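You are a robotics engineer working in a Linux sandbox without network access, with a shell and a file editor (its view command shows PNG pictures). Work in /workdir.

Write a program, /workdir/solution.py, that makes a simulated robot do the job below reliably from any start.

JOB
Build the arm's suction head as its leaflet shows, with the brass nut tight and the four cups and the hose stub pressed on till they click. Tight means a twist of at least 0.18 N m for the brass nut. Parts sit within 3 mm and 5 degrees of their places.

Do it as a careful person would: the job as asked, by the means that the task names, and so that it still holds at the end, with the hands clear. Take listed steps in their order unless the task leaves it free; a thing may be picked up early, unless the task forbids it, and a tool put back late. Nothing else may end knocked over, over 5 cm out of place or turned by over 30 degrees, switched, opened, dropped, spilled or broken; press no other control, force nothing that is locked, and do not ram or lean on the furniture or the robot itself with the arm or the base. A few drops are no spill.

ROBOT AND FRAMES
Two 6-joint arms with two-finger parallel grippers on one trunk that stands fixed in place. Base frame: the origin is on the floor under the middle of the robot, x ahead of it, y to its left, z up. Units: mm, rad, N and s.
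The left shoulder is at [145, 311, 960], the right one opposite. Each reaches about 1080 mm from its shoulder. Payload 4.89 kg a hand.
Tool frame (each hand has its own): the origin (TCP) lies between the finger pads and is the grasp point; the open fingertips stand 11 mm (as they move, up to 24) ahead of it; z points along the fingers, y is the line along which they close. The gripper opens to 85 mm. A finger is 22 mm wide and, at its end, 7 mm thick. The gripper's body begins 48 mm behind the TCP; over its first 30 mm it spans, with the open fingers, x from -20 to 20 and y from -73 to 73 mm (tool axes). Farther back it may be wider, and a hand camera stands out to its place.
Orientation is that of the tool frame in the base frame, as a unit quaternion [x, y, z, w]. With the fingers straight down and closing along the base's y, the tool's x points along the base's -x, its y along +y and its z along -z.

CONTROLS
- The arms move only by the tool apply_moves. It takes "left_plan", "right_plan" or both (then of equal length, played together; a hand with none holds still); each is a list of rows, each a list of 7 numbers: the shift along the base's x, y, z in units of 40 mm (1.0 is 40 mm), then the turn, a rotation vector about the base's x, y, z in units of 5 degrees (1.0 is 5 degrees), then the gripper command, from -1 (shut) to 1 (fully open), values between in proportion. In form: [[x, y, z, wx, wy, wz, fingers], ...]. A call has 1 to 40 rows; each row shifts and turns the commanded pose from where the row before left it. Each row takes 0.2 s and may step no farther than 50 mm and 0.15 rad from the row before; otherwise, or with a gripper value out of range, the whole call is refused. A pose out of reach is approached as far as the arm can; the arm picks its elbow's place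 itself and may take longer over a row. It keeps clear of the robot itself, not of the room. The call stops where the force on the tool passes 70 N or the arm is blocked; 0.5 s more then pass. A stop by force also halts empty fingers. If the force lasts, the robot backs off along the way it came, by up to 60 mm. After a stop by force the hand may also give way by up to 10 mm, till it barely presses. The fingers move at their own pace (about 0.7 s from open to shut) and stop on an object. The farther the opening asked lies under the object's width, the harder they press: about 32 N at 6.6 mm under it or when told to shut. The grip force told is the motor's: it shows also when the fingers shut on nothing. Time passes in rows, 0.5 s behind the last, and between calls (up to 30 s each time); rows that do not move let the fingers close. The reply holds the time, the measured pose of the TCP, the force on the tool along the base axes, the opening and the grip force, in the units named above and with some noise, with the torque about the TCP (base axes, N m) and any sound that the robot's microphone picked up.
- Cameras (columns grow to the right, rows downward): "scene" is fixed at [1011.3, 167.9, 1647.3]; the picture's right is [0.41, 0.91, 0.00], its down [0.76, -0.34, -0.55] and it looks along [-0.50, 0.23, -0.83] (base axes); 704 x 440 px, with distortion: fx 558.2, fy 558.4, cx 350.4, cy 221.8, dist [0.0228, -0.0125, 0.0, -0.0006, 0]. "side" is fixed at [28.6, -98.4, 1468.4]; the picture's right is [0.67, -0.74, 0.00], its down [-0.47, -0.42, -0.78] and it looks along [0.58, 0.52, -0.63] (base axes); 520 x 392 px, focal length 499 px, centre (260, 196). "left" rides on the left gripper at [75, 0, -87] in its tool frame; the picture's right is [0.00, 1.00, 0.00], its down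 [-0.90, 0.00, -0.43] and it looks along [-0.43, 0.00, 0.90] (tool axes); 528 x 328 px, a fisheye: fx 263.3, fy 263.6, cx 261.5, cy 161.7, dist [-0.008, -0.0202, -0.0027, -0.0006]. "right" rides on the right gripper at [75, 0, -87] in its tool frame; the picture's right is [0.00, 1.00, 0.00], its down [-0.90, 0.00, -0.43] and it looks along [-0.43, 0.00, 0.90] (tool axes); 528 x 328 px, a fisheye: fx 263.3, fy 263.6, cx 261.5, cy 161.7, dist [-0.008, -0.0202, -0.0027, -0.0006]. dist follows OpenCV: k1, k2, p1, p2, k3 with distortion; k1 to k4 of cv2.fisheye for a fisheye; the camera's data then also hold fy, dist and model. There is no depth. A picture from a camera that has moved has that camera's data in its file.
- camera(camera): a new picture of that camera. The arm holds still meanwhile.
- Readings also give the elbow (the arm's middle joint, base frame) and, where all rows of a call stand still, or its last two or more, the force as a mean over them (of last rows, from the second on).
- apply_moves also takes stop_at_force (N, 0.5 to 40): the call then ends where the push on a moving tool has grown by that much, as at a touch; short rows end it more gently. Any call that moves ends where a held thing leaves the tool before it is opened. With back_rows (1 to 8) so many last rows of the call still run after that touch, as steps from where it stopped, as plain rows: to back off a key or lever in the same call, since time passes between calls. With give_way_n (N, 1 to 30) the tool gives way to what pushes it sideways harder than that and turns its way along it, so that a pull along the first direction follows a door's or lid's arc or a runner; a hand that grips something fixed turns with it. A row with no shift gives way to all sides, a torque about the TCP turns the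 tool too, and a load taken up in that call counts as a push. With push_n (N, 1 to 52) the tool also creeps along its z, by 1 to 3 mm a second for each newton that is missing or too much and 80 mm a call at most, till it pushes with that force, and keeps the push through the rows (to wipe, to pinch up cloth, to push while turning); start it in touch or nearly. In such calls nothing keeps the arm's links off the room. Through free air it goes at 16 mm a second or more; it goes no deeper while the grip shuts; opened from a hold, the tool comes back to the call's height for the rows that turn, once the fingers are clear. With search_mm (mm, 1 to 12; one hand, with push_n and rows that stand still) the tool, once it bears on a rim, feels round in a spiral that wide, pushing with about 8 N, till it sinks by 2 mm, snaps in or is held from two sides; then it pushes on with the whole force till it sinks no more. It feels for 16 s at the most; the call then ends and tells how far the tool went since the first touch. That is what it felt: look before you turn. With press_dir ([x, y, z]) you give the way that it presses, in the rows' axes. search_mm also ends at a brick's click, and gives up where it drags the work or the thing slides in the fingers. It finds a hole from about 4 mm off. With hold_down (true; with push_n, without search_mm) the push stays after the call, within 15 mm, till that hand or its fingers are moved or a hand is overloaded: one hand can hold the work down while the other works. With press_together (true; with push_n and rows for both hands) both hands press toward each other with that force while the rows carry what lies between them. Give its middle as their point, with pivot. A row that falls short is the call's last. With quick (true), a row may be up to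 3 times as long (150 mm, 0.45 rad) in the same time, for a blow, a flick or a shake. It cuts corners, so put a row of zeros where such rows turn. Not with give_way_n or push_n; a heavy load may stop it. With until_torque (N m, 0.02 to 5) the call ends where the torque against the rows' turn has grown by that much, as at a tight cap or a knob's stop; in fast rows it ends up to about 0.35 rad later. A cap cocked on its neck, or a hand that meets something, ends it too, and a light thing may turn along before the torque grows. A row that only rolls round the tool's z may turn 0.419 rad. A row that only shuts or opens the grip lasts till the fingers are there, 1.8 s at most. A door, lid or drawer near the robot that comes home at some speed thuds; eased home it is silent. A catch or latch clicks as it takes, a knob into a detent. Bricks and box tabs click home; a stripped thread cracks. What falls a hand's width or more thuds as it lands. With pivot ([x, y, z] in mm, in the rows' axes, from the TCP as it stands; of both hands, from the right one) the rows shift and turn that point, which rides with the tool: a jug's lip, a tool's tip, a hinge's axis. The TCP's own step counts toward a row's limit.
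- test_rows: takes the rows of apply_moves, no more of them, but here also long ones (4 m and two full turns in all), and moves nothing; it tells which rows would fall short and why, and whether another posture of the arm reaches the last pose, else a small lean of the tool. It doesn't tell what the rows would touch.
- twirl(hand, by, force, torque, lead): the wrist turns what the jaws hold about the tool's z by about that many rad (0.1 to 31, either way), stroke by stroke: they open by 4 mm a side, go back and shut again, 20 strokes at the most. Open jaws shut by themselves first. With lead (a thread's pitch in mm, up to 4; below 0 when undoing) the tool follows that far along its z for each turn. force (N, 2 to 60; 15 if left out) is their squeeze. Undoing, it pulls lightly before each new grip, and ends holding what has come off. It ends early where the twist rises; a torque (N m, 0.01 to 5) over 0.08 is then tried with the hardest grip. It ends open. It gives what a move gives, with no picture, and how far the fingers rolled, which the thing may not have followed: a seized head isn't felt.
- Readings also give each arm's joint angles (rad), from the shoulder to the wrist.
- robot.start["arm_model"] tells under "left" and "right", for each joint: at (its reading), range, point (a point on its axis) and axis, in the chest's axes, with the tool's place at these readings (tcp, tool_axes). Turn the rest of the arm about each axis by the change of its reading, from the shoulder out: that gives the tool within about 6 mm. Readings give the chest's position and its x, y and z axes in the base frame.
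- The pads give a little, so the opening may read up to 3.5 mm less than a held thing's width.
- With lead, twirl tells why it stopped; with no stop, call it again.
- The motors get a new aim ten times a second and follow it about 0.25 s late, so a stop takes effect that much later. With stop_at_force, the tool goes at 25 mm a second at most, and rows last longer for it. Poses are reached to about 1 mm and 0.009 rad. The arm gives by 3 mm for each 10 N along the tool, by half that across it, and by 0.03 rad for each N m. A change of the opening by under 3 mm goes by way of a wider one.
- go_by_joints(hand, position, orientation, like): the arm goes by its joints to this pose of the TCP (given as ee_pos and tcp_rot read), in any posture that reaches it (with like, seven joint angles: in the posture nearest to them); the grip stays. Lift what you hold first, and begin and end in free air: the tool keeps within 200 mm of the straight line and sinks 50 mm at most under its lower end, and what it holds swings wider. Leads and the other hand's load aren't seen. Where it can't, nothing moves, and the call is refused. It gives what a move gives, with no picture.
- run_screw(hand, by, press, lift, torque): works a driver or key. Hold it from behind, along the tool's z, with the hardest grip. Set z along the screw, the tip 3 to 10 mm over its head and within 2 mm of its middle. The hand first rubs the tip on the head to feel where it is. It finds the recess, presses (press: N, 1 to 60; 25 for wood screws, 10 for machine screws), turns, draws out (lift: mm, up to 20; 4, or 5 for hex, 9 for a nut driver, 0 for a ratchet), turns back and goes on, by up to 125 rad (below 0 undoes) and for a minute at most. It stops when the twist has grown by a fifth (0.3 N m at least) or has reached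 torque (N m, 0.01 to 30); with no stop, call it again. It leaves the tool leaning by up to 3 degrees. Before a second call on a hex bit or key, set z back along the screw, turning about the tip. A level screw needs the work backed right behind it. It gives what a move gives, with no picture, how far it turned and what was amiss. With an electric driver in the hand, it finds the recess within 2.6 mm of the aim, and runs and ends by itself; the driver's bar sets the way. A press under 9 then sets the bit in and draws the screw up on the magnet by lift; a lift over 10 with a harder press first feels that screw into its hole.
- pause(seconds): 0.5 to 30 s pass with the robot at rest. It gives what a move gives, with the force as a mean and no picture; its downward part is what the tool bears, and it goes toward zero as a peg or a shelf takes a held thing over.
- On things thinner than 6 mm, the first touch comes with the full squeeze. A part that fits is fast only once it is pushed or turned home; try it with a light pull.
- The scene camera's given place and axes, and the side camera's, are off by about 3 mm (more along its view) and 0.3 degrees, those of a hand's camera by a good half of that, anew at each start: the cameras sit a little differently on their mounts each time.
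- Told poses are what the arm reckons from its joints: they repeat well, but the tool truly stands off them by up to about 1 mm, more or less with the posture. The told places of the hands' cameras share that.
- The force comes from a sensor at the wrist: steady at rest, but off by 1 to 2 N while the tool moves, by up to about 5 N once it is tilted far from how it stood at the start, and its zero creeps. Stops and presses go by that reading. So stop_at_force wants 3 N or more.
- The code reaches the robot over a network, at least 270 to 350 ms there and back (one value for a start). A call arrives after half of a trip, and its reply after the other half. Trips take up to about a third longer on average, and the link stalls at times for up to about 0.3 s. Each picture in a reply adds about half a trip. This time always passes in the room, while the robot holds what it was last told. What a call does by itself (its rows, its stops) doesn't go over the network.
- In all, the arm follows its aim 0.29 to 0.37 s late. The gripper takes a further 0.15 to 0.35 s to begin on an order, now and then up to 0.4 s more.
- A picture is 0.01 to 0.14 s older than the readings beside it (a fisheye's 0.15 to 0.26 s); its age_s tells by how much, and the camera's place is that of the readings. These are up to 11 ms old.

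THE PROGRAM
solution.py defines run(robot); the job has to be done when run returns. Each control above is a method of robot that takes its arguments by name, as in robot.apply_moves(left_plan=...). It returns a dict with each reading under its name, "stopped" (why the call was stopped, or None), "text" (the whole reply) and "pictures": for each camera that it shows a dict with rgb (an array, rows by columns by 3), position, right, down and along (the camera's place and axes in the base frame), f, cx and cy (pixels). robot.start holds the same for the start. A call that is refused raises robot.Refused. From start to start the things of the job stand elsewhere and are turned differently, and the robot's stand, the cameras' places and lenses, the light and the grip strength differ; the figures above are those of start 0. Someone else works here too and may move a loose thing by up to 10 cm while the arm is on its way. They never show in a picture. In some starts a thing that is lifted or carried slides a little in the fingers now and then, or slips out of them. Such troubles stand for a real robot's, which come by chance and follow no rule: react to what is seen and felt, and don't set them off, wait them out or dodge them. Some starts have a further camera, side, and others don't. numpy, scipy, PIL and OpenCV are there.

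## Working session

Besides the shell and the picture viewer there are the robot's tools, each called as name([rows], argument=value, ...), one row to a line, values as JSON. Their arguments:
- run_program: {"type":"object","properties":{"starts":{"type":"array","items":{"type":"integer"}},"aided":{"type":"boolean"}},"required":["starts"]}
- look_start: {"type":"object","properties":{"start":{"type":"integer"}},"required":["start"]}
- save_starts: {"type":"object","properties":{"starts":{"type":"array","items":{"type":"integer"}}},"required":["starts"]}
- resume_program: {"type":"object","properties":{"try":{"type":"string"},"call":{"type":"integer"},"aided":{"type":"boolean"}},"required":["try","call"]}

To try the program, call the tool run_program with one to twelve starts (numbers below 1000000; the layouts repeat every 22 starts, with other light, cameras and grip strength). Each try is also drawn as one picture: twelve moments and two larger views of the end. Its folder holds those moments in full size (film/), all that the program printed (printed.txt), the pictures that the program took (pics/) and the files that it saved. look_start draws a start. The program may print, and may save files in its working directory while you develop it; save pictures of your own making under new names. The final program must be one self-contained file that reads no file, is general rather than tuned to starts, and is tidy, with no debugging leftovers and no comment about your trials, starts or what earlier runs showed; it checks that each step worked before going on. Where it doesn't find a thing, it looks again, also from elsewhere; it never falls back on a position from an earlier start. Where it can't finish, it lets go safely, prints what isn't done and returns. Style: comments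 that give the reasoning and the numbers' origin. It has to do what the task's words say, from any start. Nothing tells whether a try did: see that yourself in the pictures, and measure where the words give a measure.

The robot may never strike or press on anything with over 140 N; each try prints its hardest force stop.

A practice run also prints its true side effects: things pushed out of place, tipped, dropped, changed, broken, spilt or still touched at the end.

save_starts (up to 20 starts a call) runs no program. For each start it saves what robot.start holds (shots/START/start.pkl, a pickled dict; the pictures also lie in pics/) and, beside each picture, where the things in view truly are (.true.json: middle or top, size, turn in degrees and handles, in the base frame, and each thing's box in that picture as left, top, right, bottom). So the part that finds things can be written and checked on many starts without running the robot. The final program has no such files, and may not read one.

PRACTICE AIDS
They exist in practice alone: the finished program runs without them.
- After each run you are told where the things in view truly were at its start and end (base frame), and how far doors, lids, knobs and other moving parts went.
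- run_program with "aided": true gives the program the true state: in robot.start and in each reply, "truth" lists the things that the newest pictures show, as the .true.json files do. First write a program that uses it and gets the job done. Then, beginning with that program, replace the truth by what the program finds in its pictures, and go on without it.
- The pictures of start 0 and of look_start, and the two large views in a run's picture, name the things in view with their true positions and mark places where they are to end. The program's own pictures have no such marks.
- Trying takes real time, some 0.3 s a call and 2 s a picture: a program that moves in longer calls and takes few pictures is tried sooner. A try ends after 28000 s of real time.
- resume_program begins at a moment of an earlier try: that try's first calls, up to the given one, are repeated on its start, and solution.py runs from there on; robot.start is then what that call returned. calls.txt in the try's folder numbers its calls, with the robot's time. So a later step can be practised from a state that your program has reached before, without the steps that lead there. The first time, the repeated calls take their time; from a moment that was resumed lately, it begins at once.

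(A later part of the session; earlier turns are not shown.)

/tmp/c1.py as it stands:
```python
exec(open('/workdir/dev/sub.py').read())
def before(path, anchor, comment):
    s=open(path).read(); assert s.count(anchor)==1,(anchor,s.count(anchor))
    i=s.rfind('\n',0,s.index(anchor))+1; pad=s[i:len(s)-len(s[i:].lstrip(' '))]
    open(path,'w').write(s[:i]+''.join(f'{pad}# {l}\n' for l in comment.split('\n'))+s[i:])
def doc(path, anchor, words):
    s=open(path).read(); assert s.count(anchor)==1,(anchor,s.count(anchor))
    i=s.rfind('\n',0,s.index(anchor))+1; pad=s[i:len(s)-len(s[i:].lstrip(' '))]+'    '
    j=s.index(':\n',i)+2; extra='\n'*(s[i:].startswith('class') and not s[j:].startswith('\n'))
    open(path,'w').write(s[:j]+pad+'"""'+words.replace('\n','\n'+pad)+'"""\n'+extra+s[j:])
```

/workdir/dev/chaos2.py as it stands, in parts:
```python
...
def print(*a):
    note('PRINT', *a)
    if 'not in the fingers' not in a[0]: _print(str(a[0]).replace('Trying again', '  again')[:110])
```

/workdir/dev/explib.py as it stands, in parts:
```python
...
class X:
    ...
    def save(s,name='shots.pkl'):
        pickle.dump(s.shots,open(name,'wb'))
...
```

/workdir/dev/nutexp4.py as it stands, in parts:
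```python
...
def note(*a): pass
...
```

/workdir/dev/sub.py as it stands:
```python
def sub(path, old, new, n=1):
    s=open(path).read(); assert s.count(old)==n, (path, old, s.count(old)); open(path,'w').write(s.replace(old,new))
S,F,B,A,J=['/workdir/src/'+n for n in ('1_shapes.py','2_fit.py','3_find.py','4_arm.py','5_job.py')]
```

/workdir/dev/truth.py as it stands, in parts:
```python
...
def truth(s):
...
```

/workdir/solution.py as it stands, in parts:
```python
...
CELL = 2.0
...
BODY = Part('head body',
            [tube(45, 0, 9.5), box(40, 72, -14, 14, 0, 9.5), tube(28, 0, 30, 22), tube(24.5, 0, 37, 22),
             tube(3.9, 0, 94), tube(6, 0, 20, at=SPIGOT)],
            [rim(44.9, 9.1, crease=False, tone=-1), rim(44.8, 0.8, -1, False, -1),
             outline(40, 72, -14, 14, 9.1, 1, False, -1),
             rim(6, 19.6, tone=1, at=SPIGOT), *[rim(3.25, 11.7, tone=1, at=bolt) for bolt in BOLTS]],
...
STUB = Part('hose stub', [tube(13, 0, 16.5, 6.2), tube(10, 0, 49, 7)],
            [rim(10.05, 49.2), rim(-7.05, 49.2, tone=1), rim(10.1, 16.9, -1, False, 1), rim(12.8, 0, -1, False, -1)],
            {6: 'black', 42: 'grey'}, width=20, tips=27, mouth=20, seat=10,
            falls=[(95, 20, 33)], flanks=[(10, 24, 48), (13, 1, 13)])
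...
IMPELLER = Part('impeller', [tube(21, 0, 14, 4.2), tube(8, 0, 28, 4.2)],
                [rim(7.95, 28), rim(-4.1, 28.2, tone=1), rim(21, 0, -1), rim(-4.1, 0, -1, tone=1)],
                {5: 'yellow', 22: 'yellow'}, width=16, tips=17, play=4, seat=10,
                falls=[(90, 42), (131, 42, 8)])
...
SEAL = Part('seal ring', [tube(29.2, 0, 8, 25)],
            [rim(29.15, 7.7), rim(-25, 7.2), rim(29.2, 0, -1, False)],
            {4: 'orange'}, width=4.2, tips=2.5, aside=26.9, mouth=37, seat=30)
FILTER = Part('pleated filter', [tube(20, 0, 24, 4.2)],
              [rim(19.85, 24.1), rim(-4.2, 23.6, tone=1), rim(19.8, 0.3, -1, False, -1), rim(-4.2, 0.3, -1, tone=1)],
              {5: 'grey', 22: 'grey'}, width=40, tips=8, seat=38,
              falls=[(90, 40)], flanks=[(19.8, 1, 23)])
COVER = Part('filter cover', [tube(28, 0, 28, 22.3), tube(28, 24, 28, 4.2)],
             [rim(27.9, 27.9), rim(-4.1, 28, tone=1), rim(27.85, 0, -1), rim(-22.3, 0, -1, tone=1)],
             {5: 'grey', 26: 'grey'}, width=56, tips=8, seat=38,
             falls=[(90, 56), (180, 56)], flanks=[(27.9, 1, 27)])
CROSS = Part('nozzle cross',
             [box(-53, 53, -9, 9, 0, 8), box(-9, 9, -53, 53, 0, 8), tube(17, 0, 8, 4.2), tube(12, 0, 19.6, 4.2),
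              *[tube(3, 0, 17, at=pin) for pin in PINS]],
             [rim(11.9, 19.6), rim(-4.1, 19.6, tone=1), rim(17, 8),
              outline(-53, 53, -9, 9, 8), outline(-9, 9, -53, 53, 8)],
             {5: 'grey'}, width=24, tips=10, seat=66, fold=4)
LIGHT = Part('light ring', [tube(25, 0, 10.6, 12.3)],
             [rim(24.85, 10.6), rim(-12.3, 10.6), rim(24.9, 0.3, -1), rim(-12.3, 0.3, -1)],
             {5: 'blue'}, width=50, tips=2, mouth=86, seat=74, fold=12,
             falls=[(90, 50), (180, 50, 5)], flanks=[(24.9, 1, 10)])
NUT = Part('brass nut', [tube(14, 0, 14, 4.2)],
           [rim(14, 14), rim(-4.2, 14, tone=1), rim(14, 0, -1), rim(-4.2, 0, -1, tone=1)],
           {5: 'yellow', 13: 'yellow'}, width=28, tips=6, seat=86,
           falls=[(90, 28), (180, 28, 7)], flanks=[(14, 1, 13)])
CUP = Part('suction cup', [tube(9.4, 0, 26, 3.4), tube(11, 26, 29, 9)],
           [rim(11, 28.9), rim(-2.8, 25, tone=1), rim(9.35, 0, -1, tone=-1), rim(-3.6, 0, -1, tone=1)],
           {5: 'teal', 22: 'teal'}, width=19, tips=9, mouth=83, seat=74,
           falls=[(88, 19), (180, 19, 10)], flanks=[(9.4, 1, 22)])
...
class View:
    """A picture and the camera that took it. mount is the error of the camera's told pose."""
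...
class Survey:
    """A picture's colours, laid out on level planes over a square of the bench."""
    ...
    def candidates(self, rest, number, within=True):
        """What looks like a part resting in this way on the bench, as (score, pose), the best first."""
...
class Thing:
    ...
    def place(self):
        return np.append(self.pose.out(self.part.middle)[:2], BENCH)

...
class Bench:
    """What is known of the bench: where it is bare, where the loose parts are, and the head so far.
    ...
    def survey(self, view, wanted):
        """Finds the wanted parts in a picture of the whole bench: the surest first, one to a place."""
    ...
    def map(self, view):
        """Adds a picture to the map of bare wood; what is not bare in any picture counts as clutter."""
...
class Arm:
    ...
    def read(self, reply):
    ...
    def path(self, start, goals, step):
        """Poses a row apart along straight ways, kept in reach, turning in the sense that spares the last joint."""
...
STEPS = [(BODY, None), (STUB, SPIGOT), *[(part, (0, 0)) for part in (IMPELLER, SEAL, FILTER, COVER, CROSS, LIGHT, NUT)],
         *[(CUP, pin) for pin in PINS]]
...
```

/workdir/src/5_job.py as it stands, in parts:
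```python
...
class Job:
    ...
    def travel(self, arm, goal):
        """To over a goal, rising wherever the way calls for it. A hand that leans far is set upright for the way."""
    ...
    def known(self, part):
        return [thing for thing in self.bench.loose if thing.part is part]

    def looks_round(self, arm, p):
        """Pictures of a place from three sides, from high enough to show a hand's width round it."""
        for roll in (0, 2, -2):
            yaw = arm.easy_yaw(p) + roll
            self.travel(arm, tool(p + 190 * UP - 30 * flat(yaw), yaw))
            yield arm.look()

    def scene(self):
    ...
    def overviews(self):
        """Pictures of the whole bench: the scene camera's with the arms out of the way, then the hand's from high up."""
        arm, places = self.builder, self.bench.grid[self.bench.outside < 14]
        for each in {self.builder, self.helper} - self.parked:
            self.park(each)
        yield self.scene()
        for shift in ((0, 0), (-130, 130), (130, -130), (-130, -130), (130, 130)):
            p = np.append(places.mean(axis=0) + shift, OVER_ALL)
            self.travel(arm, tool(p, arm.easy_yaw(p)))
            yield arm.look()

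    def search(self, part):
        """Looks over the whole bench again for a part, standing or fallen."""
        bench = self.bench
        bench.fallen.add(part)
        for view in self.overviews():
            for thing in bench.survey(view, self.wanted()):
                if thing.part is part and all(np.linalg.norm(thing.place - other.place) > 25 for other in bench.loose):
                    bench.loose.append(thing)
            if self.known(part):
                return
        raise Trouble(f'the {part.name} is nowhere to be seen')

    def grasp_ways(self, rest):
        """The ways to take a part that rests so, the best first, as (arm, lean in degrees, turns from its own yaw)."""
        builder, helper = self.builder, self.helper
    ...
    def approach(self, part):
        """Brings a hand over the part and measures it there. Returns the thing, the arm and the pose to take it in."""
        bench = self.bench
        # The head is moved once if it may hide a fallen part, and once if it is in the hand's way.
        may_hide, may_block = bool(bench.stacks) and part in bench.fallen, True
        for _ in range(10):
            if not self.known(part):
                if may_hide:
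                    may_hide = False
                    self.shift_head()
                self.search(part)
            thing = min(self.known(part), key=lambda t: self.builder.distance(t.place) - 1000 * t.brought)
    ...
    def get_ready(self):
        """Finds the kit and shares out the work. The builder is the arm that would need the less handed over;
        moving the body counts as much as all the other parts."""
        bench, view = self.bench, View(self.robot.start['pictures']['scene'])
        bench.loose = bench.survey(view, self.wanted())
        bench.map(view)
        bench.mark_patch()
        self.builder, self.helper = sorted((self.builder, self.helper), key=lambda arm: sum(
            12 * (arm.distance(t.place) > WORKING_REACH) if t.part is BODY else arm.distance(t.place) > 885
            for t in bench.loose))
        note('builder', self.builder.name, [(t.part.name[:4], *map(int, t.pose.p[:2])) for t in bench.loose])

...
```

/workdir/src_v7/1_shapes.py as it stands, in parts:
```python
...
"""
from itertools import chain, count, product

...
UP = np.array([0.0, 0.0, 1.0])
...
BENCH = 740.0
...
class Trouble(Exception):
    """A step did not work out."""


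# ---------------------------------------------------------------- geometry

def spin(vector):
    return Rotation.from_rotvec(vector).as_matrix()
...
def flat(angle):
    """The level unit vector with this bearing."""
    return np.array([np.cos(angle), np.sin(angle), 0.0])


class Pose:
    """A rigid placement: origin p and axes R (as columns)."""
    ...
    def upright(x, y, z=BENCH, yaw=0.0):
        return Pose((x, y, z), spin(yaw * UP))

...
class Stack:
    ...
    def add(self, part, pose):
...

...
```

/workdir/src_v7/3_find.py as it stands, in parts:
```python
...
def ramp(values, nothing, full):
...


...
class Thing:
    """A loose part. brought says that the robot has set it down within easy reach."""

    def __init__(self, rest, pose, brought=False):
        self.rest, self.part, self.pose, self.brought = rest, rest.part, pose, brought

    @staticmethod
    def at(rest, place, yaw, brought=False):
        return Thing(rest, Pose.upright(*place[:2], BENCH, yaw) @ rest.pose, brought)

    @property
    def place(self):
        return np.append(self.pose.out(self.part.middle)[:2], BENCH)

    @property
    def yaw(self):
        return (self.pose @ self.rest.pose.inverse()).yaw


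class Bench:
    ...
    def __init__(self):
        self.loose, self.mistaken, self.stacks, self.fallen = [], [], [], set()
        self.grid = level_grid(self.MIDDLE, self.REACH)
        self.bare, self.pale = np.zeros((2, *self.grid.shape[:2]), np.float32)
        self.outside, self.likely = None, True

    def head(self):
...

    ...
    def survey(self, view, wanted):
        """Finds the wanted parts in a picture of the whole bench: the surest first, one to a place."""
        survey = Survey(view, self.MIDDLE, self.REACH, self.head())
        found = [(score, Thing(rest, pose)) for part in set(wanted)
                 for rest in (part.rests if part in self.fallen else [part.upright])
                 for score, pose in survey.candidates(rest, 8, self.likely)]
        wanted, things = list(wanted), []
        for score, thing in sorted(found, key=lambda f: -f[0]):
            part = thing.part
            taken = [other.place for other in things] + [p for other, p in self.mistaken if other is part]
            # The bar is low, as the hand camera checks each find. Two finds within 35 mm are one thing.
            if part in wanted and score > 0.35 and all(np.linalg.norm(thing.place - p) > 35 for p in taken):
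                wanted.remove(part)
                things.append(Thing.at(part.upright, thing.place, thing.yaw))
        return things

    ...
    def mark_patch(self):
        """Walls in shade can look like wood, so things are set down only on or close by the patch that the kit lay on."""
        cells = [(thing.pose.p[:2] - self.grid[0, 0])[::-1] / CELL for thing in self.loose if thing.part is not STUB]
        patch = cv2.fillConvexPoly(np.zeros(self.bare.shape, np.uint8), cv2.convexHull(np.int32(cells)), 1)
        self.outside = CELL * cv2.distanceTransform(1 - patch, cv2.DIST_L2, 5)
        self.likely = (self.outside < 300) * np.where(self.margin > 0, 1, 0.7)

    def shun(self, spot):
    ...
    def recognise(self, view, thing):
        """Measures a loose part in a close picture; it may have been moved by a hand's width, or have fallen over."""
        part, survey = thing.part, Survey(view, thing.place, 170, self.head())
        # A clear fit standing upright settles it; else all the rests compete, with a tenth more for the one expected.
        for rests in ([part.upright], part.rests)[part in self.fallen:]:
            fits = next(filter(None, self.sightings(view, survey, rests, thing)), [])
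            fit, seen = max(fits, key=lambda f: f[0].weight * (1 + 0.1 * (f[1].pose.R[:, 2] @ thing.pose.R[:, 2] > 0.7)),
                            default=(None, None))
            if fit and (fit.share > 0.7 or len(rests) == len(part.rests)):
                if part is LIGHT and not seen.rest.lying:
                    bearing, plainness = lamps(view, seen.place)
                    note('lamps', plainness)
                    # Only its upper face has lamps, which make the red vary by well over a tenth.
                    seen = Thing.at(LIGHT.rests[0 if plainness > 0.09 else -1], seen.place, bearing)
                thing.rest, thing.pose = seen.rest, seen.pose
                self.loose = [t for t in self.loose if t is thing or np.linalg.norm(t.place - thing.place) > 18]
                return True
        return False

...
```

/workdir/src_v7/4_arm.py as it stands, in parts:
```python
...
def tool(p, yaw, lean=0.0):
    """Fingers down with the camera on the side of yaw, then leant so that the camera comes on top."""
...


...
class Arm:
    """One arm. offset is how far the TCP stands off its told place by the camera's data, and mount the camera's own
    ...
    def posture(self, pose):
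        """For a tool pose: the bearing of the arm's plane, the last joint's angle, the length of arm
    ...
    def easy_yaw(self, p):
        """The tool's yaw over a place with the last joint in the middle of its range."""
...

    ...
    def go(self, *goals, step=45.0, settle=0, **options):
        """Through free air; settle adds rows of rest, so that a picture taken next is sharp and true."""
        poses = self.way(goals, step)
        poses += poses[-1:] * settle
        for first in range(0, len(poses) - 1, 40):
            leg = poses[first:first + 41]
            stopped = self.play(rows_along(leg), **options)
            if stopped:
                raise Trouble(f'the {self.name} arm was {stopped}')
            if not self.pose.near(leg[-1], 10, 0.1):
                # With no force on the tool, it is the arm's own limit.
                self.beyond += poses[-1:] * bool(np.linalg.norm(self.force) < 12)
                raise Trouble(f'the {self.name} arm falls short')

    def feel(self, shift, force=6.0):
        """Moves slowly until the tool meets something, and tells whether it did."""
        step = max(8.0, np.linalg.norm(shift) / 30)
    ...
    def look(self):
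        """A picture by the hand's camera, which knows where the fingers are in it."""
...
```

View /workdir/runs/059_start46/film.png

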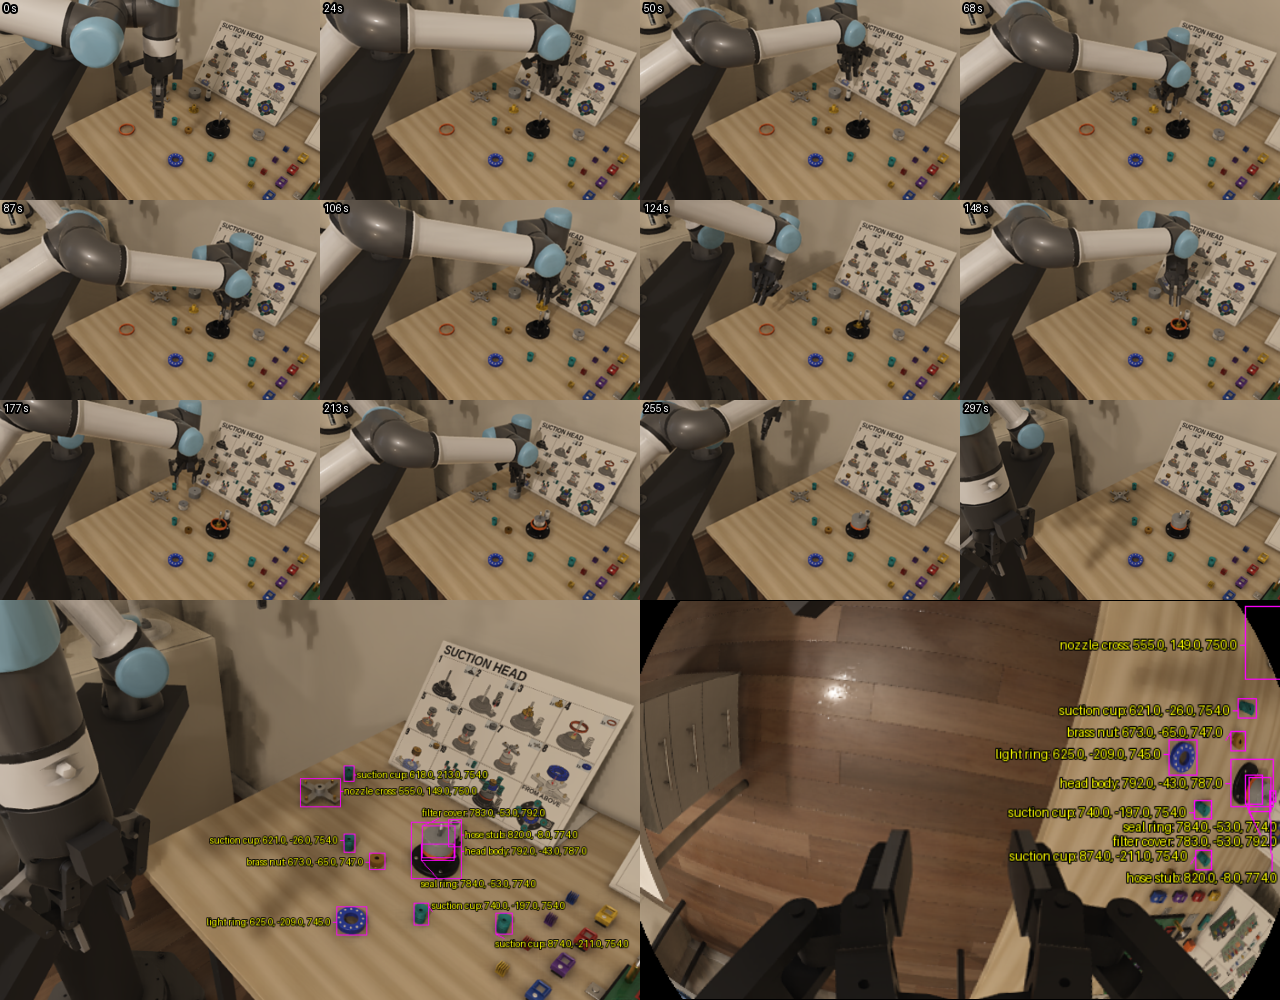

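```bash
cd /workdir; cat > /tmp/t.py <<'EOF'
import json,glob,sys,numpy as np
from PIL import Image
exec(open('/workdir/solution.py').read())
def pic(f):
    d=json.load(open(f[:-4]+'.json')); d['rgb']=np.array(Image.open(f).convert('RGB')); return d
for r in ('059_start42','059_start46'):
    fs=sorted(glob.glob(f'/workdir/runs/{r}/pics/*.png'))
    v=View(pic(f'/workdir/runs/{r}/pics/000_scene.png')); b=Bench()
    print(r,[(t.part.name[-6:],*map(int,t.place[:2])) for t in b.survey(v,[p for p,_ in STEPS])])
    s=Survey(v,b.MIDDLE,b.REACH); print([(round(float(c),2),*map(int,p.p[:2])) for c,p in s.candidates(CROSS.upright,6)])
    for f in fs[-8:]:
        d=pic(f); print(f[-14:],np.round(d['position']))
ims=[Image.open(f'/workdir/runs/{r}/pics/000_scene.png') for r in ('059_start42','059_start46')]
o=Image.new('RGB',(sum(i.width for i in ims),max(i.height for i in ims))); x=0
for i in ims: o.paste(i,(x,0)); x+=i.width
o.save('/tmp/o.png')
EOF
python /tmp/t.py
```

```text
059_start42 [('on cup', 772, -288), ('on cup', 628, -260), ('peller', 412, 50), ('filter', 732, -186), ('on cup', 854, -190), (' cover', 700, 92), ('on cup', 504, 14), ('ss nut', 782, 48), ('d body', 454, -172), ('l ring', 616, -40), ('t ring', 682, -126), ('e stub', 846, -140), (' cross', 162, 504)]
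[(0.54, 700, 108), (0.52, 162, 504), (0.5, 560, 214), (0.49, 250, -16), (0.49, 164, 704), (0.45, 1094, 6)]
/113_right.png [ 380. -172.  957.]
/119_right.png [ 379. -171.  967.]
s/123_left.png [158. 500. 996.]
s/127_left.png [160. 501. 996.]
s/132_left.png [160. 501. 996.]
s/137_left.png [159. 497. 995.]
s/141_left.png [159. 498. 996.]
s/146_left.png [159. 498. 996.]
059_start46 [('on cup', 742, -198), ('on cup', 874, -212), ('filter', 928, -82), ('peller', 700, 56), ('on cup', 622, -28), ('ss nut', 674, -70), ('on cup', 618, 212), (' cover', 708, 166), ('d body', 786, -58), ('l ring', 440, -72), ('t ring', 626, -212), ('e stub', 764, 130), (' cross', 378, 402)]
[(0.55, 706, 178), (0.5, 378, 402), (0.49, 362, 332), (0.47, 552, 142), (0.46, 734, 310), (0.46, 932, -76)]
/143_right.png [711. -72. 959.]
/148_right.png [710. -71. 967.]
/151_right.png [353. 415. 990.]
/155_right.png [354. 416. 993.]
/160_right.png [354. 416. 993.]
/164_right.png [354. 415. 993.]
/169_right.png [354. 415. 993.]
/173_right.png [354. 416. 992.]
```

View /tmp/o.png

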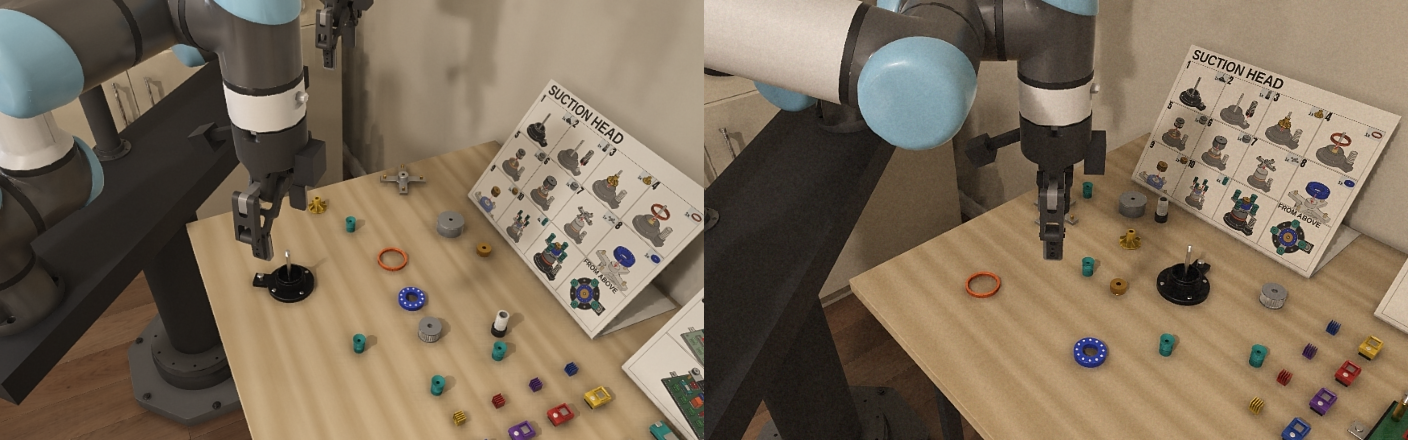

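save_starts(starts=[200,201,202,203,204,205,206,207,208,209,210,211,212,213,214,215,216,217,218,219])

```text
shots/200: start.pkl, pics/000_scene.true.json, pics/000_right.true.json, pics/000_left.true.json, pics/000_side.true.json
shots/201: start.pkl, pics/000_scene.true.json, pics/000_right.true.json, pics/000_left.true.json, pics/000_side.true.json
shots/202: start.pkl, pics/000_scene.true.json, pics/000_right.true.json, pics/000_left.true.json, pics/000_side.true.json
shots/203: start.pkl, pics/000_scene.true.json, pics/000_right.true.json, pics/000_left.true.json, pics/000_side.true.json
shots/204: start.pkl, pics/000_scene.true.json, pics/000_right.true.json, pics/000_left.true.json, pics/000_side.true.json
shots/205: start.pkl, pics/000_scene.true.json, pics/000_right.true.json, pics/000_left.true.json, pics/000_side.true.json
shots/206: start.pkl, pics/000_scene.true.json, pics/000_right.true.json, pics/000_left.true.json, pics/000_side.true.json
shots/207: start.pkl, pics/000_scene.true.json, pics/000_right.true.json, pics/000_left.true.json, pics/000_side.true.json
shots/208: start.pkl, pics/000_scene.true.json, pics/000_right.true.json, pics/000_left.true.json, pics/000_side.true.json
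shots/209: start.pkl, pics/000_scene.true.json, pics/000_right.true.json, pics/000_left.true.json, pics/000_side.true.json
shots/210: start.pkl, pics/000_scene.true.json, pics/000_right.true.json, pics/000_left.true.json, pics/000_side.true.json
shots/211: start.pkl, pics/000_scene.true.json, pics/000_right.true.json, pics/000_left.true.json, pics/000_side.true.json
shots/212: start.pkl, pics/000_scene.true.json, pics/000_right.true.json, pics/000_left.true.json, pics/000_side.true.json
shots/213: start.pkl, pics/000_scene.true.json, pics/000_right.true.json, pics/000_left.true.json, pics/000_side.true.json
shots/214: start.pkl, pics/000_scene.true.json, pics/000_right.true.json, pics/000_left.true.json, pics/000_side.true.json
shots/215: start.pkl, pics/000_scene.true.json, pics/000_right.true.json, pics/000_left.true.json, pics/000_side.true.json
shots/216: start.pkl, pics/000_scene.true.json, pics/000_right.true.json, pics/000_left.true.json, pics/000_side.true.json
shots/217: start.pkl, pics/000_scene.true.json, pics/000_right.true.json, pics/000_left.true.json, pics/000_side.true.json
shots/218: start.pkl, pics/000_scene.true.json, pics/000_right.true.json, pics/000_left.true.json, pics/000_side.true.json
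shots/219: start.pkl, pics/000_scene.true.json, pics/000_right.true.json, pics/000_left.true.json, pics/000_side.true.json
```

```bash
cd /workdir; ls shots | tr '\n' ' '; cat dev/tfind.py | head -40
```

```text
0 1 10 11 12 13 14 15 16 17 18 19 2 20 200 201 202 203 204 205 206 207 208 209 21 210 211 212 213 214 215 216 217 218 219 22 23 24 25 26 27 28 29 3 30 31 32 33 34 35 36 37 38 39 4 5 6 7 8 9 import sys,pickle,time,numpy as np,cv2
sys.path.insert(0,'/workdir/dev')
from truth import truth
exec(''.join(open('/workdir/src/'+f).read() for f in ('1_shapes.py','2_fit.py','3_find.py')))
PART=dict(body=BODY,imp=IMPELLER,fil=FILTER,seal=SEAL,cover=COVER,cross=CROSS,light=LIGHT,nut=NUT,cup=CUP,stub=STUB)
R={}
cam=sys.argv[1]
t0=time.time()
for s in range(40):
    st=pickle.load(open(f'shots/{s}/start.pkl','rb')); T=[t for t in truth(s) if t[0]!='leaf']
    if cam not in st['pictures']: continue
    S=Survey(View(st['pictures'][cam]),(600,150),560)
    for n,part in PART.items():
        C=S.candidates(part,7); mine=[t for t in T if t[0]==n]
        good=[];bad=[]
        for sc,pose in C:
            d=min(np.linalg.norm(pose.p[:2]-t[1]) for t in mine)
            if d<22:
                good.append((sc,d))
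                if n in('body','cross'): R.setdefault(n+'yaw',[]).append((np.degrees(wrap(pose.yaw-np.radians(mine[0][2]),2*np.pi/part.fold)),0,0))
            else: bad.append((sc,[t[0] for t in T if np.linalg.norm(pose.p[:2]-t[1])<40],pose.p[:2]))
        need=4 if n=='cup' else 1
        g=good[need-1][0] if len(good)>=need else 0
        R.setdefault(n,[]).append((g,bad[0][0],max([x[1] for x in good],default=0)))
        if g<bad[0][0]+0.12 and cam=='scene': print(s,n,round(g,2),round(bad[0][0],2),bad[0][1:])
for n,v in R.items():
    v=np.array(v); print(n,*[np.percentile(v[:,i],[0,10,50,90,100]).round(2) for i in range(3)])
print(time.time()-t0)
```

```bash
cd /workdir; cat dev/truth.py; cat > dev/tsurvey.py <<'EOF'
import sys,pickle,time,json,glob,numpy as np,cv2
from PIL import Image
sys.path.insert(0,'/workdir/dev')
from truth import truth
exec(open('/workdir/solution.py').read())
PART=dict(body=BODY,imp=IMPELLER,fil=FILTER,seal=SEAL,cover=COVER,cross=CROSS,light=LIGHT,nut=NUT,cup=CUP,stub=STUB)
NAME={v:k for k,v in PART.items()}
def pic(f):
    d=json.load(open(f[:-4]+'.json')); d['rgb']=np.array(Image.open(f).convert('RGB')); return d
def cases():
    for s in [*range(40),*range(200,220)]:
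        yield s,pickle.load(open(f'shots/{s}/start.pkl','rb'))['pictures']['scene'],[t for t in truth(s%22) if t[0]!='leaf']
    for s in range(40,51):
        yield s,pic(f'runs/059_start{s}/pics/000_scene.png'),[t for t in truth(s%22) if t[0]!='leaf']
if __name__=='__main__':
    out=[]
    for s,p,T in cases():
        v=View(p); S=Survey(v,Bench.MIDDLE,Bench.REACH); b=Bench(); b.map(v)
        top=np.uint8(b.margin>0); hull=cv2.convexHull(cv2.findNonZero(top))
        off=CELL*cv2.distanceTransform(1-cv2.fillConvexPoly(np.zeros_like(top),hull,1),cv2.DIST_L2,5)
        depth=CELL*cv2.distanceTransform(1-top,cv2.DIST_L2,5)
        C=[]
        for n,part in PART.items():
            for sc,pose in S.candidates(part.upright,8):
                ij=tuple(np.int32((pose.p[:2]-b.grid[0,0])/CELL))
                d=min([np.linalg.norm(pose.p[:2]-t[1]) for t in T if t[0]==n],default=999)
                other=min(np.linalg.norm(pose.p[:2]-t[1]) for t in T)
                C.append((n,float(sc),pose.p[:2],d<25,other<35,off[ij],depth[ij]))
        out.append((s,T,C))
    pickle.dump(out,open('/tmp/cands.pkl','wb'))
EOF
time python dev/tsurvey.py
```

```text
import json,numpy as np
NAMES={'head body':'body','impeller':'imp','pleated filter':'fil','seal ring':'seal','filter cover':'cover','nozzle cross':'cross','light ring':'light','brass nut':'nut','suction cup':'cup','hose stub':'stub','suction head leaflet':'leaf'}
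def truth(s):
    T={}
    for ss in (s,s%22,s%22+22):
      for c in ['scene','left','right','side']:
        try: t=json.load(open(f'/workdir/shots/{ss}/pics/000_{c}.true.json'))
        except Exception: continue
        for o in t['things']:
            if o['name'] in NAMES:
                p=np.array(o['centre'][:2]); n=NAMES[o['name']]
                if n=='body':
                    a=np.radians(o['yaw']); p=p-13.5*np.array([np.cos(a),np.sin(a)])
                T[(n,tuple(o['centre']))]=(n,p,o['yaw'])
    return list(T.values())
real	7m2.771s
user	7m1.363s
sys	0m2.636s
```

```bash
cd /workdir; cat > /tmp/a.py <<'EOF'
import pickle,numpy as np,cv2
out=pickle.load(open('/tmp/cands.pkl','rb'))
GREY=('fil','cover','cross','stub')
def hd(h,p): return max(-cv2.pointPolygonTest(h,tuple(map(float,p)),True),0)
R={}
for s,T,C in out:
    h=cv2.convexHull(np.float32([t[1] for t in T if t[0] not in GREY]))
    for n in ('body','imp','seal','light','nut','cup')+GREY:
        good=[c for c in C if c[0]==n and c[3]]; bad=[c for c in C if c[0]==n and not c[4]]
        need=4 if n=='cup' else 1
        g=good[need-1] if len(good)>=need else None
        R.setdefault(n,[]).append((g[1] if g else 0, bad[0][1] if bad else 0, max(hd(h,t[1]) for t in T if t[0]==n), g[5] if g else 0))
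        if bad and (g[1] if g else 0)<bad[0][1]+0.05:
            print(s,n,'true',g and (round(g[1],2),round(hd(h,g[2])),round(g[5])),'false',[(round(b[1],2),round(hd(h,b[2])),round(b[5])) for b in bad[:3]])
for n,v in R.items():
    v=np.array(v); print(n,*[np.percentile(v[:,i],[0,10,50,90,100]).round(2) for i in range(4)])
EOF
python /tmp/a.py
```

```text
3 stub true (0.48, 4, 0) false [(0.43, 756, 0), (0.42, 152, 0), (0.41, 0, 0)]
7 stub true (0.62, 0, 0) false [(0.72, 143, 0), (0.56, 380, 0), (0.46, 139, 0)]
10 stub true (0.51, 101, 0) false [(0.48, 163, 0), (0.45, 0, 0), (0.45, 134, 0)]
29 stub true (0.66, 0, 0) false [(0.78, 145, 0), (0.59, 386, 0), (0.49, 296, 0)]
36 cross true (0.57, 136, 0) false [(0.56, 796, 0), (0.5, 394, 0), (0.48, 274, 0)]
205 cup true None false [(0.41, 260, 0), (0.39, 219, 0), (0.36, 290, 0)]
205 cross true None false [(0.6, 139, 0), (0.56, 292, 0), (0.56, 392, 0)]
208 seal true None false [(0.28, 141, 0), (0.23, 137, 0), (0.22, 100, 0)]
208 cup true None false [(0.61, 186, 0), (0.49, 276, 0), (0.47, 218, 0)]
212 imp true (0.46, 0, 0) false [(0.72, 184, 0), (0.45, 119, 0), (0.28, 356, 0)]
42 cross true (0.5, 165, 0) false [(0.52, 518, 0), (0.49, 173, 0), (0.49, 699, 0)]
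46 cross true (0.47, 18, 0) false [(0.5, 305, 0), (0.49, 280, 0), (0.46, 151, 0)]
48 nut true (0.86, 0, 0) false [(0.84, 95, 0), (0.51, 63, 0), (0.31, 463, 0)]
48 cross true (0.45, 55, 0) false [(0.51, 139, 0), (0.46, 120, 0), (0.42, 320, 0)]
48 stub true (0.57, 0, 0) false [(0.57, 303, 0), (0.55, 97, 0), (0.45, 218, 0)]
body [0.81 0.89 0.92 0.93 0.97] [0.25 0.33 0.46 0.68 0.74] [0. 0. 0. 0. 0.] [0. 0. 0. 0. 0.]
imp [0.46 0.96 0.98 0.99 0.99] [0.17 0.39 0.75 0.8  0.87] [0. 0. 0. 0. 0.] [0. 0. 0. 0. 0.]
seal [0.   0.65 0.82 0.89 0.93] [0.19 0.2  0.25 0.31 0.33] [0. 0. 0. 0. 0.] [0. 0. 0. 0. 0.]
light [0.59 0.7  0.8  0.88 0.9 ] [0.18 0.2  0.31 0.38 0.5 ] [0. 0. 0. 0. 0.] [0. 0. 0. 0. 0.]
nut [0.86 0.93 0.95 0.97 0.98] [0.03 0.47 0.73 0.79 0.84] [0. 0. 0. 0. 0.] [0. 0. 0. 0. 0.]
cup [0.   0.87 0.96 0.97 0.99] [0.07 0.12 0.42 0.63 0.72] [0. 0. 0. 0. 0.] [0. 0. 0. 0. 0.]
fil [0.84 0.91 0.98 0.99 0.99] [0.54 0.57 0.68 0.74 0.77] [  0.     0.    18.64 113.2  158.82] [0. 0. 0. 0. 0.]
cover [0.83 0.92 0.96 0.97 0.99] [0.47 0.49 0.54 0.59 0.62] [  0.     0.    26.08 113.66 123.31] [0. 0. 0. 0. 0.]
cross [0.   0.57 0.69 0.8  0.84] [0.42 0.46 0.5  0.54 0.6 ] [  0.    13.66  93.24 173.3  184.13] [0. 0. 0. 0. 0.]
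stub [0.48 0.57 0.65 0.74 0.79] [0.35 0.39 0.46 0.53 0.78] [  0.     0.    58.28 101.05 140.28] [0. 0. 0. 0. 0.]
```

```bash
cd /workdir; cat > /tmp/a.py <<'EOF'
import sys; sys.argv=['x']
src=open('/workdir/dev/tsurvey.py').read().replace("__name__=='__main__'","False"); exec(src)
def seg(p,a,b):
    t=np.clip((p-a)@(b-a)/((b-a)@(b-a)),0,1); return np.linalg.norm(p-a-t[:,None]*(b-a),axis=1)
class Rb: pass
worst=[]; nn={}
st0=pickle.load(open('shots/0/start.pkl','rb')); rb=Rb(); rb.start=st0
caps=[]
for n in ('left','right'):
    a=Arm(rb,n); pk=a.parking; w=a.posture(pk)[3]
    caps+=[(pk.p,w[0],60),(w[0],w[1],60),(w[1],w[2],60),(pk.out([75,0,-100]),pk.out([70,0,-90]),40)]
cams=[]
for s,p,T in cases():
    c=np.array(p['position']); cams.append(c)
    for t in T:
        q=np.append(t[1],750); ray=q+np.linspace(0,1,100)[:,None]*(c-q)
        worst.append((round(min(seg(ray,a,b).min()-r for a,b,r in caps)),s,t[0]))
        nn.setdefault(t[0],[]).append(min(np.linalg.norm(t[1]-o[1]) for o in T if np.linalg.norm(t[1]-o[1])>10 and o[0] not in('cross','stub')))
print(sorted(worst)[:10]); print({k:round(max(v)) for k,v in nn.items()})
print(np.round(cams[:22]).tolist())
EOF
python /tmp/a.py
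```

```text
[(41, 7, 'cross'), (42, 7, 'cross'), (48, 29, 'cross'), (48, 29, 'cross'), (80, 0, 'cross'), (89, 46, 'seal'), (89, 46, 'seal'), (98, 8, 'imp'), (110, 29, 'body'), (110, 29, 'body')]
{'body': 192, 'imp': 178, 'fil': 193, 'seal': 240, 'cover': 182, 'cross': 191, 'light': 175, 'nut': 144, 'cup': 163, 'stub': 151}
[[1011.0, 168.0, 1647.0], [987.0, -747.0, 1469.0], [908.0, -728.0, 1443.0], [858.0, -479.0, 1598.0], [837.0, -657.0, 1524.0], [1077.0, -511.0, 1477.0], [-77.0, 61.0, 1374.0], [123.0, 105.0, 1590.0], [92.0, -180.0, 1616.0], [976.0, -706.0, 1425.0], [1121.0, 220.0, 1636.0], [98.0, 164.0, 1554.0], [1542.0, -38.0, 1646.0], [933.0, -592.0, 1585.0], [783.0, -657.0, 1574.0], [984.0, -506.0, 1556.0], [-54.0, -97.0, 1455.0], [1068.0, -619.0, 1455.0], [669.0, -749.0, 1441.0], [981.0, -565.0, 1475.0], [17.0, 13.0, 1679.0], [1094.0, -192.0, 1406.0]]
```

```bash
cd /workdir; cat > /tmp/c13.py <<'EOF'
exec(open('/tmp/c1.py').read())
sub(S,'''    """A step did not work out."""
''','''    """A step did not work out."""


class OutOfReach(Trouble):
    """An arm did not get to a pose, though it met nothing."""
''')
sub(A,'''                # With no force on the tool, it is the arm's own limit.
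                self.beyond += poses[-1:] * bool(np.linalg.norm(self.force) < 12)
                raise Trouble(f'the {self.name} arm falls short')
''','''                # With no force on the tool, it is the arm's own limit.
                if np.linalg.norm(self.force) > 12:
                    raise Trouble(f'the {self.name} arm has met something')
                self.beyond.append(poses[-1])
                raise OutOfReach(f'the {self.name} arm falls short')
''')
sub(B,'''    """A loose part. brought says that the robot has set it down within easy reach."""

    def __init__(self, rest, pose, brought=False):
        self.rest, self.part, self.pose, self.brought = rest, rest.part, pose, brought

    @staticmethod
    def at(rest, place, yaw, brought=False):
        return Thing(rest, Pose.upright(*place[:2], BENCH, yaw) @ rest.pose, brought)
''','''    """A loose part. brought says that the robot has set it down within easy reach, and score how well it showed."""

    def __init__(self, rest, pose, brought=False, score=1.0):
        self.rest, self.part, self.pose, self.brought, self.score = rest, rest.part, pose, brought, score

    @staticmethod
    def at(rest, place, yaw, **more):
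        return Thing(rest, Pose.upright(*place[:2], BENCH, yaw) @ rest.pose, **more)

    @property
    def sure(self):
        """The leaflet's drawings and the room's furnishings can score up to 0.6."""
        return self.score > 0.6
''')
sub(B,'''        self.bare, self.pale = np.zeros((2, *self.grid.shape[:2]), np.float32)
        self.outside, self.likely = None, True
''','''        self.bare, self.pale, self.outside = np.zeros((3, *self.grid.shape[:2]), np.float32)
        self.margin, self.clutter = np.ones_like(self.bare), np.zeros((0, 3))
''')
sub(B,'''        survey = Survey(view, self.MIDDLE, self.REACH, self.head())
        found = [(score, Thing(rest, pose)) for part in set(wanted)
                 for rest in (part.rests if part in self.fallen else [part.upright])
                 for score, pose in survey.candidates(rest, 8, self.likely)]
        wanted, things = list(wanted), []
        for score, thing in sorted(found, key=lambda f: -f[0]):
''','''        survey = Survey(view, self.MIDDLE, self.REACH, self.head())
        # A find counts less if it is over a hand's length from the rest of the kit, or where clutter was seen before.
        likely = ramp(self.outside, 420, 170) * np.where(self.margin > 0, 1, 0.7)
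        found = [Thing(rest, pose, score=score) for part in set(wanted)
                 for rest in (part.rests if part in self.fallen else [part.upright])
                 for score, pose in survey.candidates(rest, 8, likely)]
        wanted, things = list(wanted), []
        for thing in sorted(found, key=lambda t: -t.score):
''')
sub(B,"if part in wanted and score > 0.35 and","if part in wanted and thing.score > 0.3 and")
sub(B,"things.append(Thing.at(part.upright, thing.place, thing.yaw))","things.append(Thing.at(part.upright, thing.place, thing.yaw, score=thing.score))")
sub(B,'''        """Walls in shade can look like wood, so things are set down only on or close by the patch that the kit lay on."""
        cells = [(thing.pose.p[:2] - self.grid[0, 0])[::-1] / CELL for thing in self.loose if thing.part is not STUB]
''','''        """Walls in shade can look like wood, so things are set down only on or close by the patch that the kit lay on.
        The stub and the cross are left out of it, as they are the easiest to mistake."""
        cells = [(thing.place[:2] - self.grid[0, 0])[::-1] / CELL for thing in self.loose
                 if thing.sure and thing.part not in (STUB, CROSS)]
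''')
sub(B,"        self.likely = (self.outside < 300) * np.where(self.margin > 0, 1, 0.7)\n","")
sub(B,"thing.rest, thing.pose = seen.rest, seen.pose","thing.rest, thing.pose, thing.score = seen.rest, seen.pose, 1.0")
sub(J,'''    def looks_round(self, arm, p):''','''    def look_from(self, arm, pose):
        """A picture from this pose, or from as near to it as the arm gets."""
        with suppress(OutOfReach):
            self.travel(arm, pose)
        return arm.look()

    def looks_round(self, arm, p):''')
sub(S,"from itertools import","from contextlib import suppress\nfrom itertools import")
sub(J,'''            self.travel(arm, tool(p + 190 * UP - 30 * flat(yaw), yaw))
            yield arm.look()
''','''            yield self.look_from(arm, tool(p + 190 * UP - 30 * flat(yaw), yaw))
''')
sub(J,'''            self.travel(arm, tool(p, arm.easy_yaw(p)))
            yield arm.look()
''','''            yield self.look_from(arm, tool(p, arm.easy_yaw(p)))
''')
sub(J,'''        """Looks over the whole bench again for a part, standing or fallen."""
        bench = self.bench
        bench.fallen.add(part)
        for view in self.overviews():
            for thing in bench.survey(view, self.wanted()):
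                if thing.part is part and all(np.linalg.norm(thing.place - other.place) > 25 for other in bench.loose):
                    bench.loose.append(thing)
            if self.known(part):
                return
        raise Trouble(f'the {part.name} is nowhere to be seen')
''','''        """Looks over the whole bench again for a part, standing or fallen, until it shows plainly in a picture.
        Failing that, the best find of all the pictures is tried."""
        bench, finds = self.bench, []
        bench.fallen.add(part)
        for view in self.overviews():
            finds += [thing for thing in bench.survey(view, self.wanted()) if thing.part is part
                      and all(np.linalg.norm(thing.place - other.place) > 25 for other in bench.loose)]
            note('search', [(round(float(t.score), 2), *map(int, t.place[:2])) for t in finds])
            if any(thing.sure for thing in finds):
                break
        if not finds:
            raise Trouble(f'the {part.name} is nowhere to be seen')
        bench.loose.append(max(finds, key=lambda thing: thing.score))
''')
sub(J,'''        # The head is moved once if it may hide''','''        bench.loose = [thing for thing in bench.loose if thing.sure or thing.part is not part]
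        # The head is moved once if it may hide''')
sub(J,'''        bench, view = self.bench, View(self.robot.start['pictures']['scene'])
        bench.loose = bench.survey(view, self.wanted())
        bench.map(view)
        bench.mark_patch()
''','''        bench = self.bench
        for view in self.overviews():
            bench.loose = bench.survey(view, self.wanted())
            if sum(thing.sure for thing in bench.loose) > len(STEPS) / 2:
                break
        else:
            raise Trouble('the kit is not to be seen')
        # Now that it is known where the kit lies, look-alikes far from it drop out.
        bench.mark_patch()
        bench.loose = bench.survey(view, self.wanted())
        bench.map(view)
''')
sub(J,"[(t.part.name[:4], *map(int, t.pose.p[:2])) for t in bench.loose])","[(t.part.name[:4], *map(int, t.pose.p[:2]), round(float(t.score), 2)) for t in bench.loose])")
EOF
python /tmp/c13.py; grep -n "likely\|outside" src/*.py | cut -c1-190; grep -n "Thing.at(" src/*.py | cut -c1-160
```

```text
src/1_shapes.py:142:        """About how far points (own frame) lie outside the shape; below zero inside."""
src/1_shapes.py:201:        outside = np.min([part.distance(self.pose.into(patch + z * UP)) for z in np.arange(2, self.height, 2)], axis=0)
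src/1_shapes.py:202:        self.around, self.slices = abs(outside - 6) < 2, []
src/2_fit.py:21:        """Pixels of points, by OpenCV's lens models. Far outside the picture these fold back, hence the caps."""
src/3_find.py:182:        self.bare, self.pale, self.outside = np.zeros((3, *self.grid.shape[:2]), np.float32)
src/3_find.py:195:        likely = ramp(self.outside, 420, 170) * np.where(self.margin > 0, 1, 0.7)
src/3_find.py:198:                 for score, pose in survey.candidates(rest, 8, likely)]
src/3_find.py:236:        rating[(room < min(part.radius + 8, 62)) | (self.outside[::4, ::4] >= border)] = -np.inf
src/3_find.py:256:            ring = (abs(np.linalg.norm(grid - body.p[:2], axis=2) - length) < 4) & (self.outside[::4, ::4] < 70)
src/3_find.py:270:        self.outside = CELL * cv2.distanceTransform(1 - patch, cv2.DIST_L2, 5)
src/3_find.py:274:        self.outside[np.linalg.norm(self.grid - spot[:2], axis=2) < 50] = np.inf
src/5_job.py:205:        arm, places = self.builder, self.bench.grid[self.bench.outside < 14]
src/3_find.py:206:                things.append(Thing.at(part.upright, thing.place, thing.yaw, score=thing.score))
src/3_find.py:312:                    seen = Thing.at(LIGHT.rests[0 if plainness > 0.09 else -1], seen.place, bearing)
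src/5_job.py:438:        self.bench.loose.append(Thing.at(rest, pose.out(part.middle), yaw, brought=True))
```

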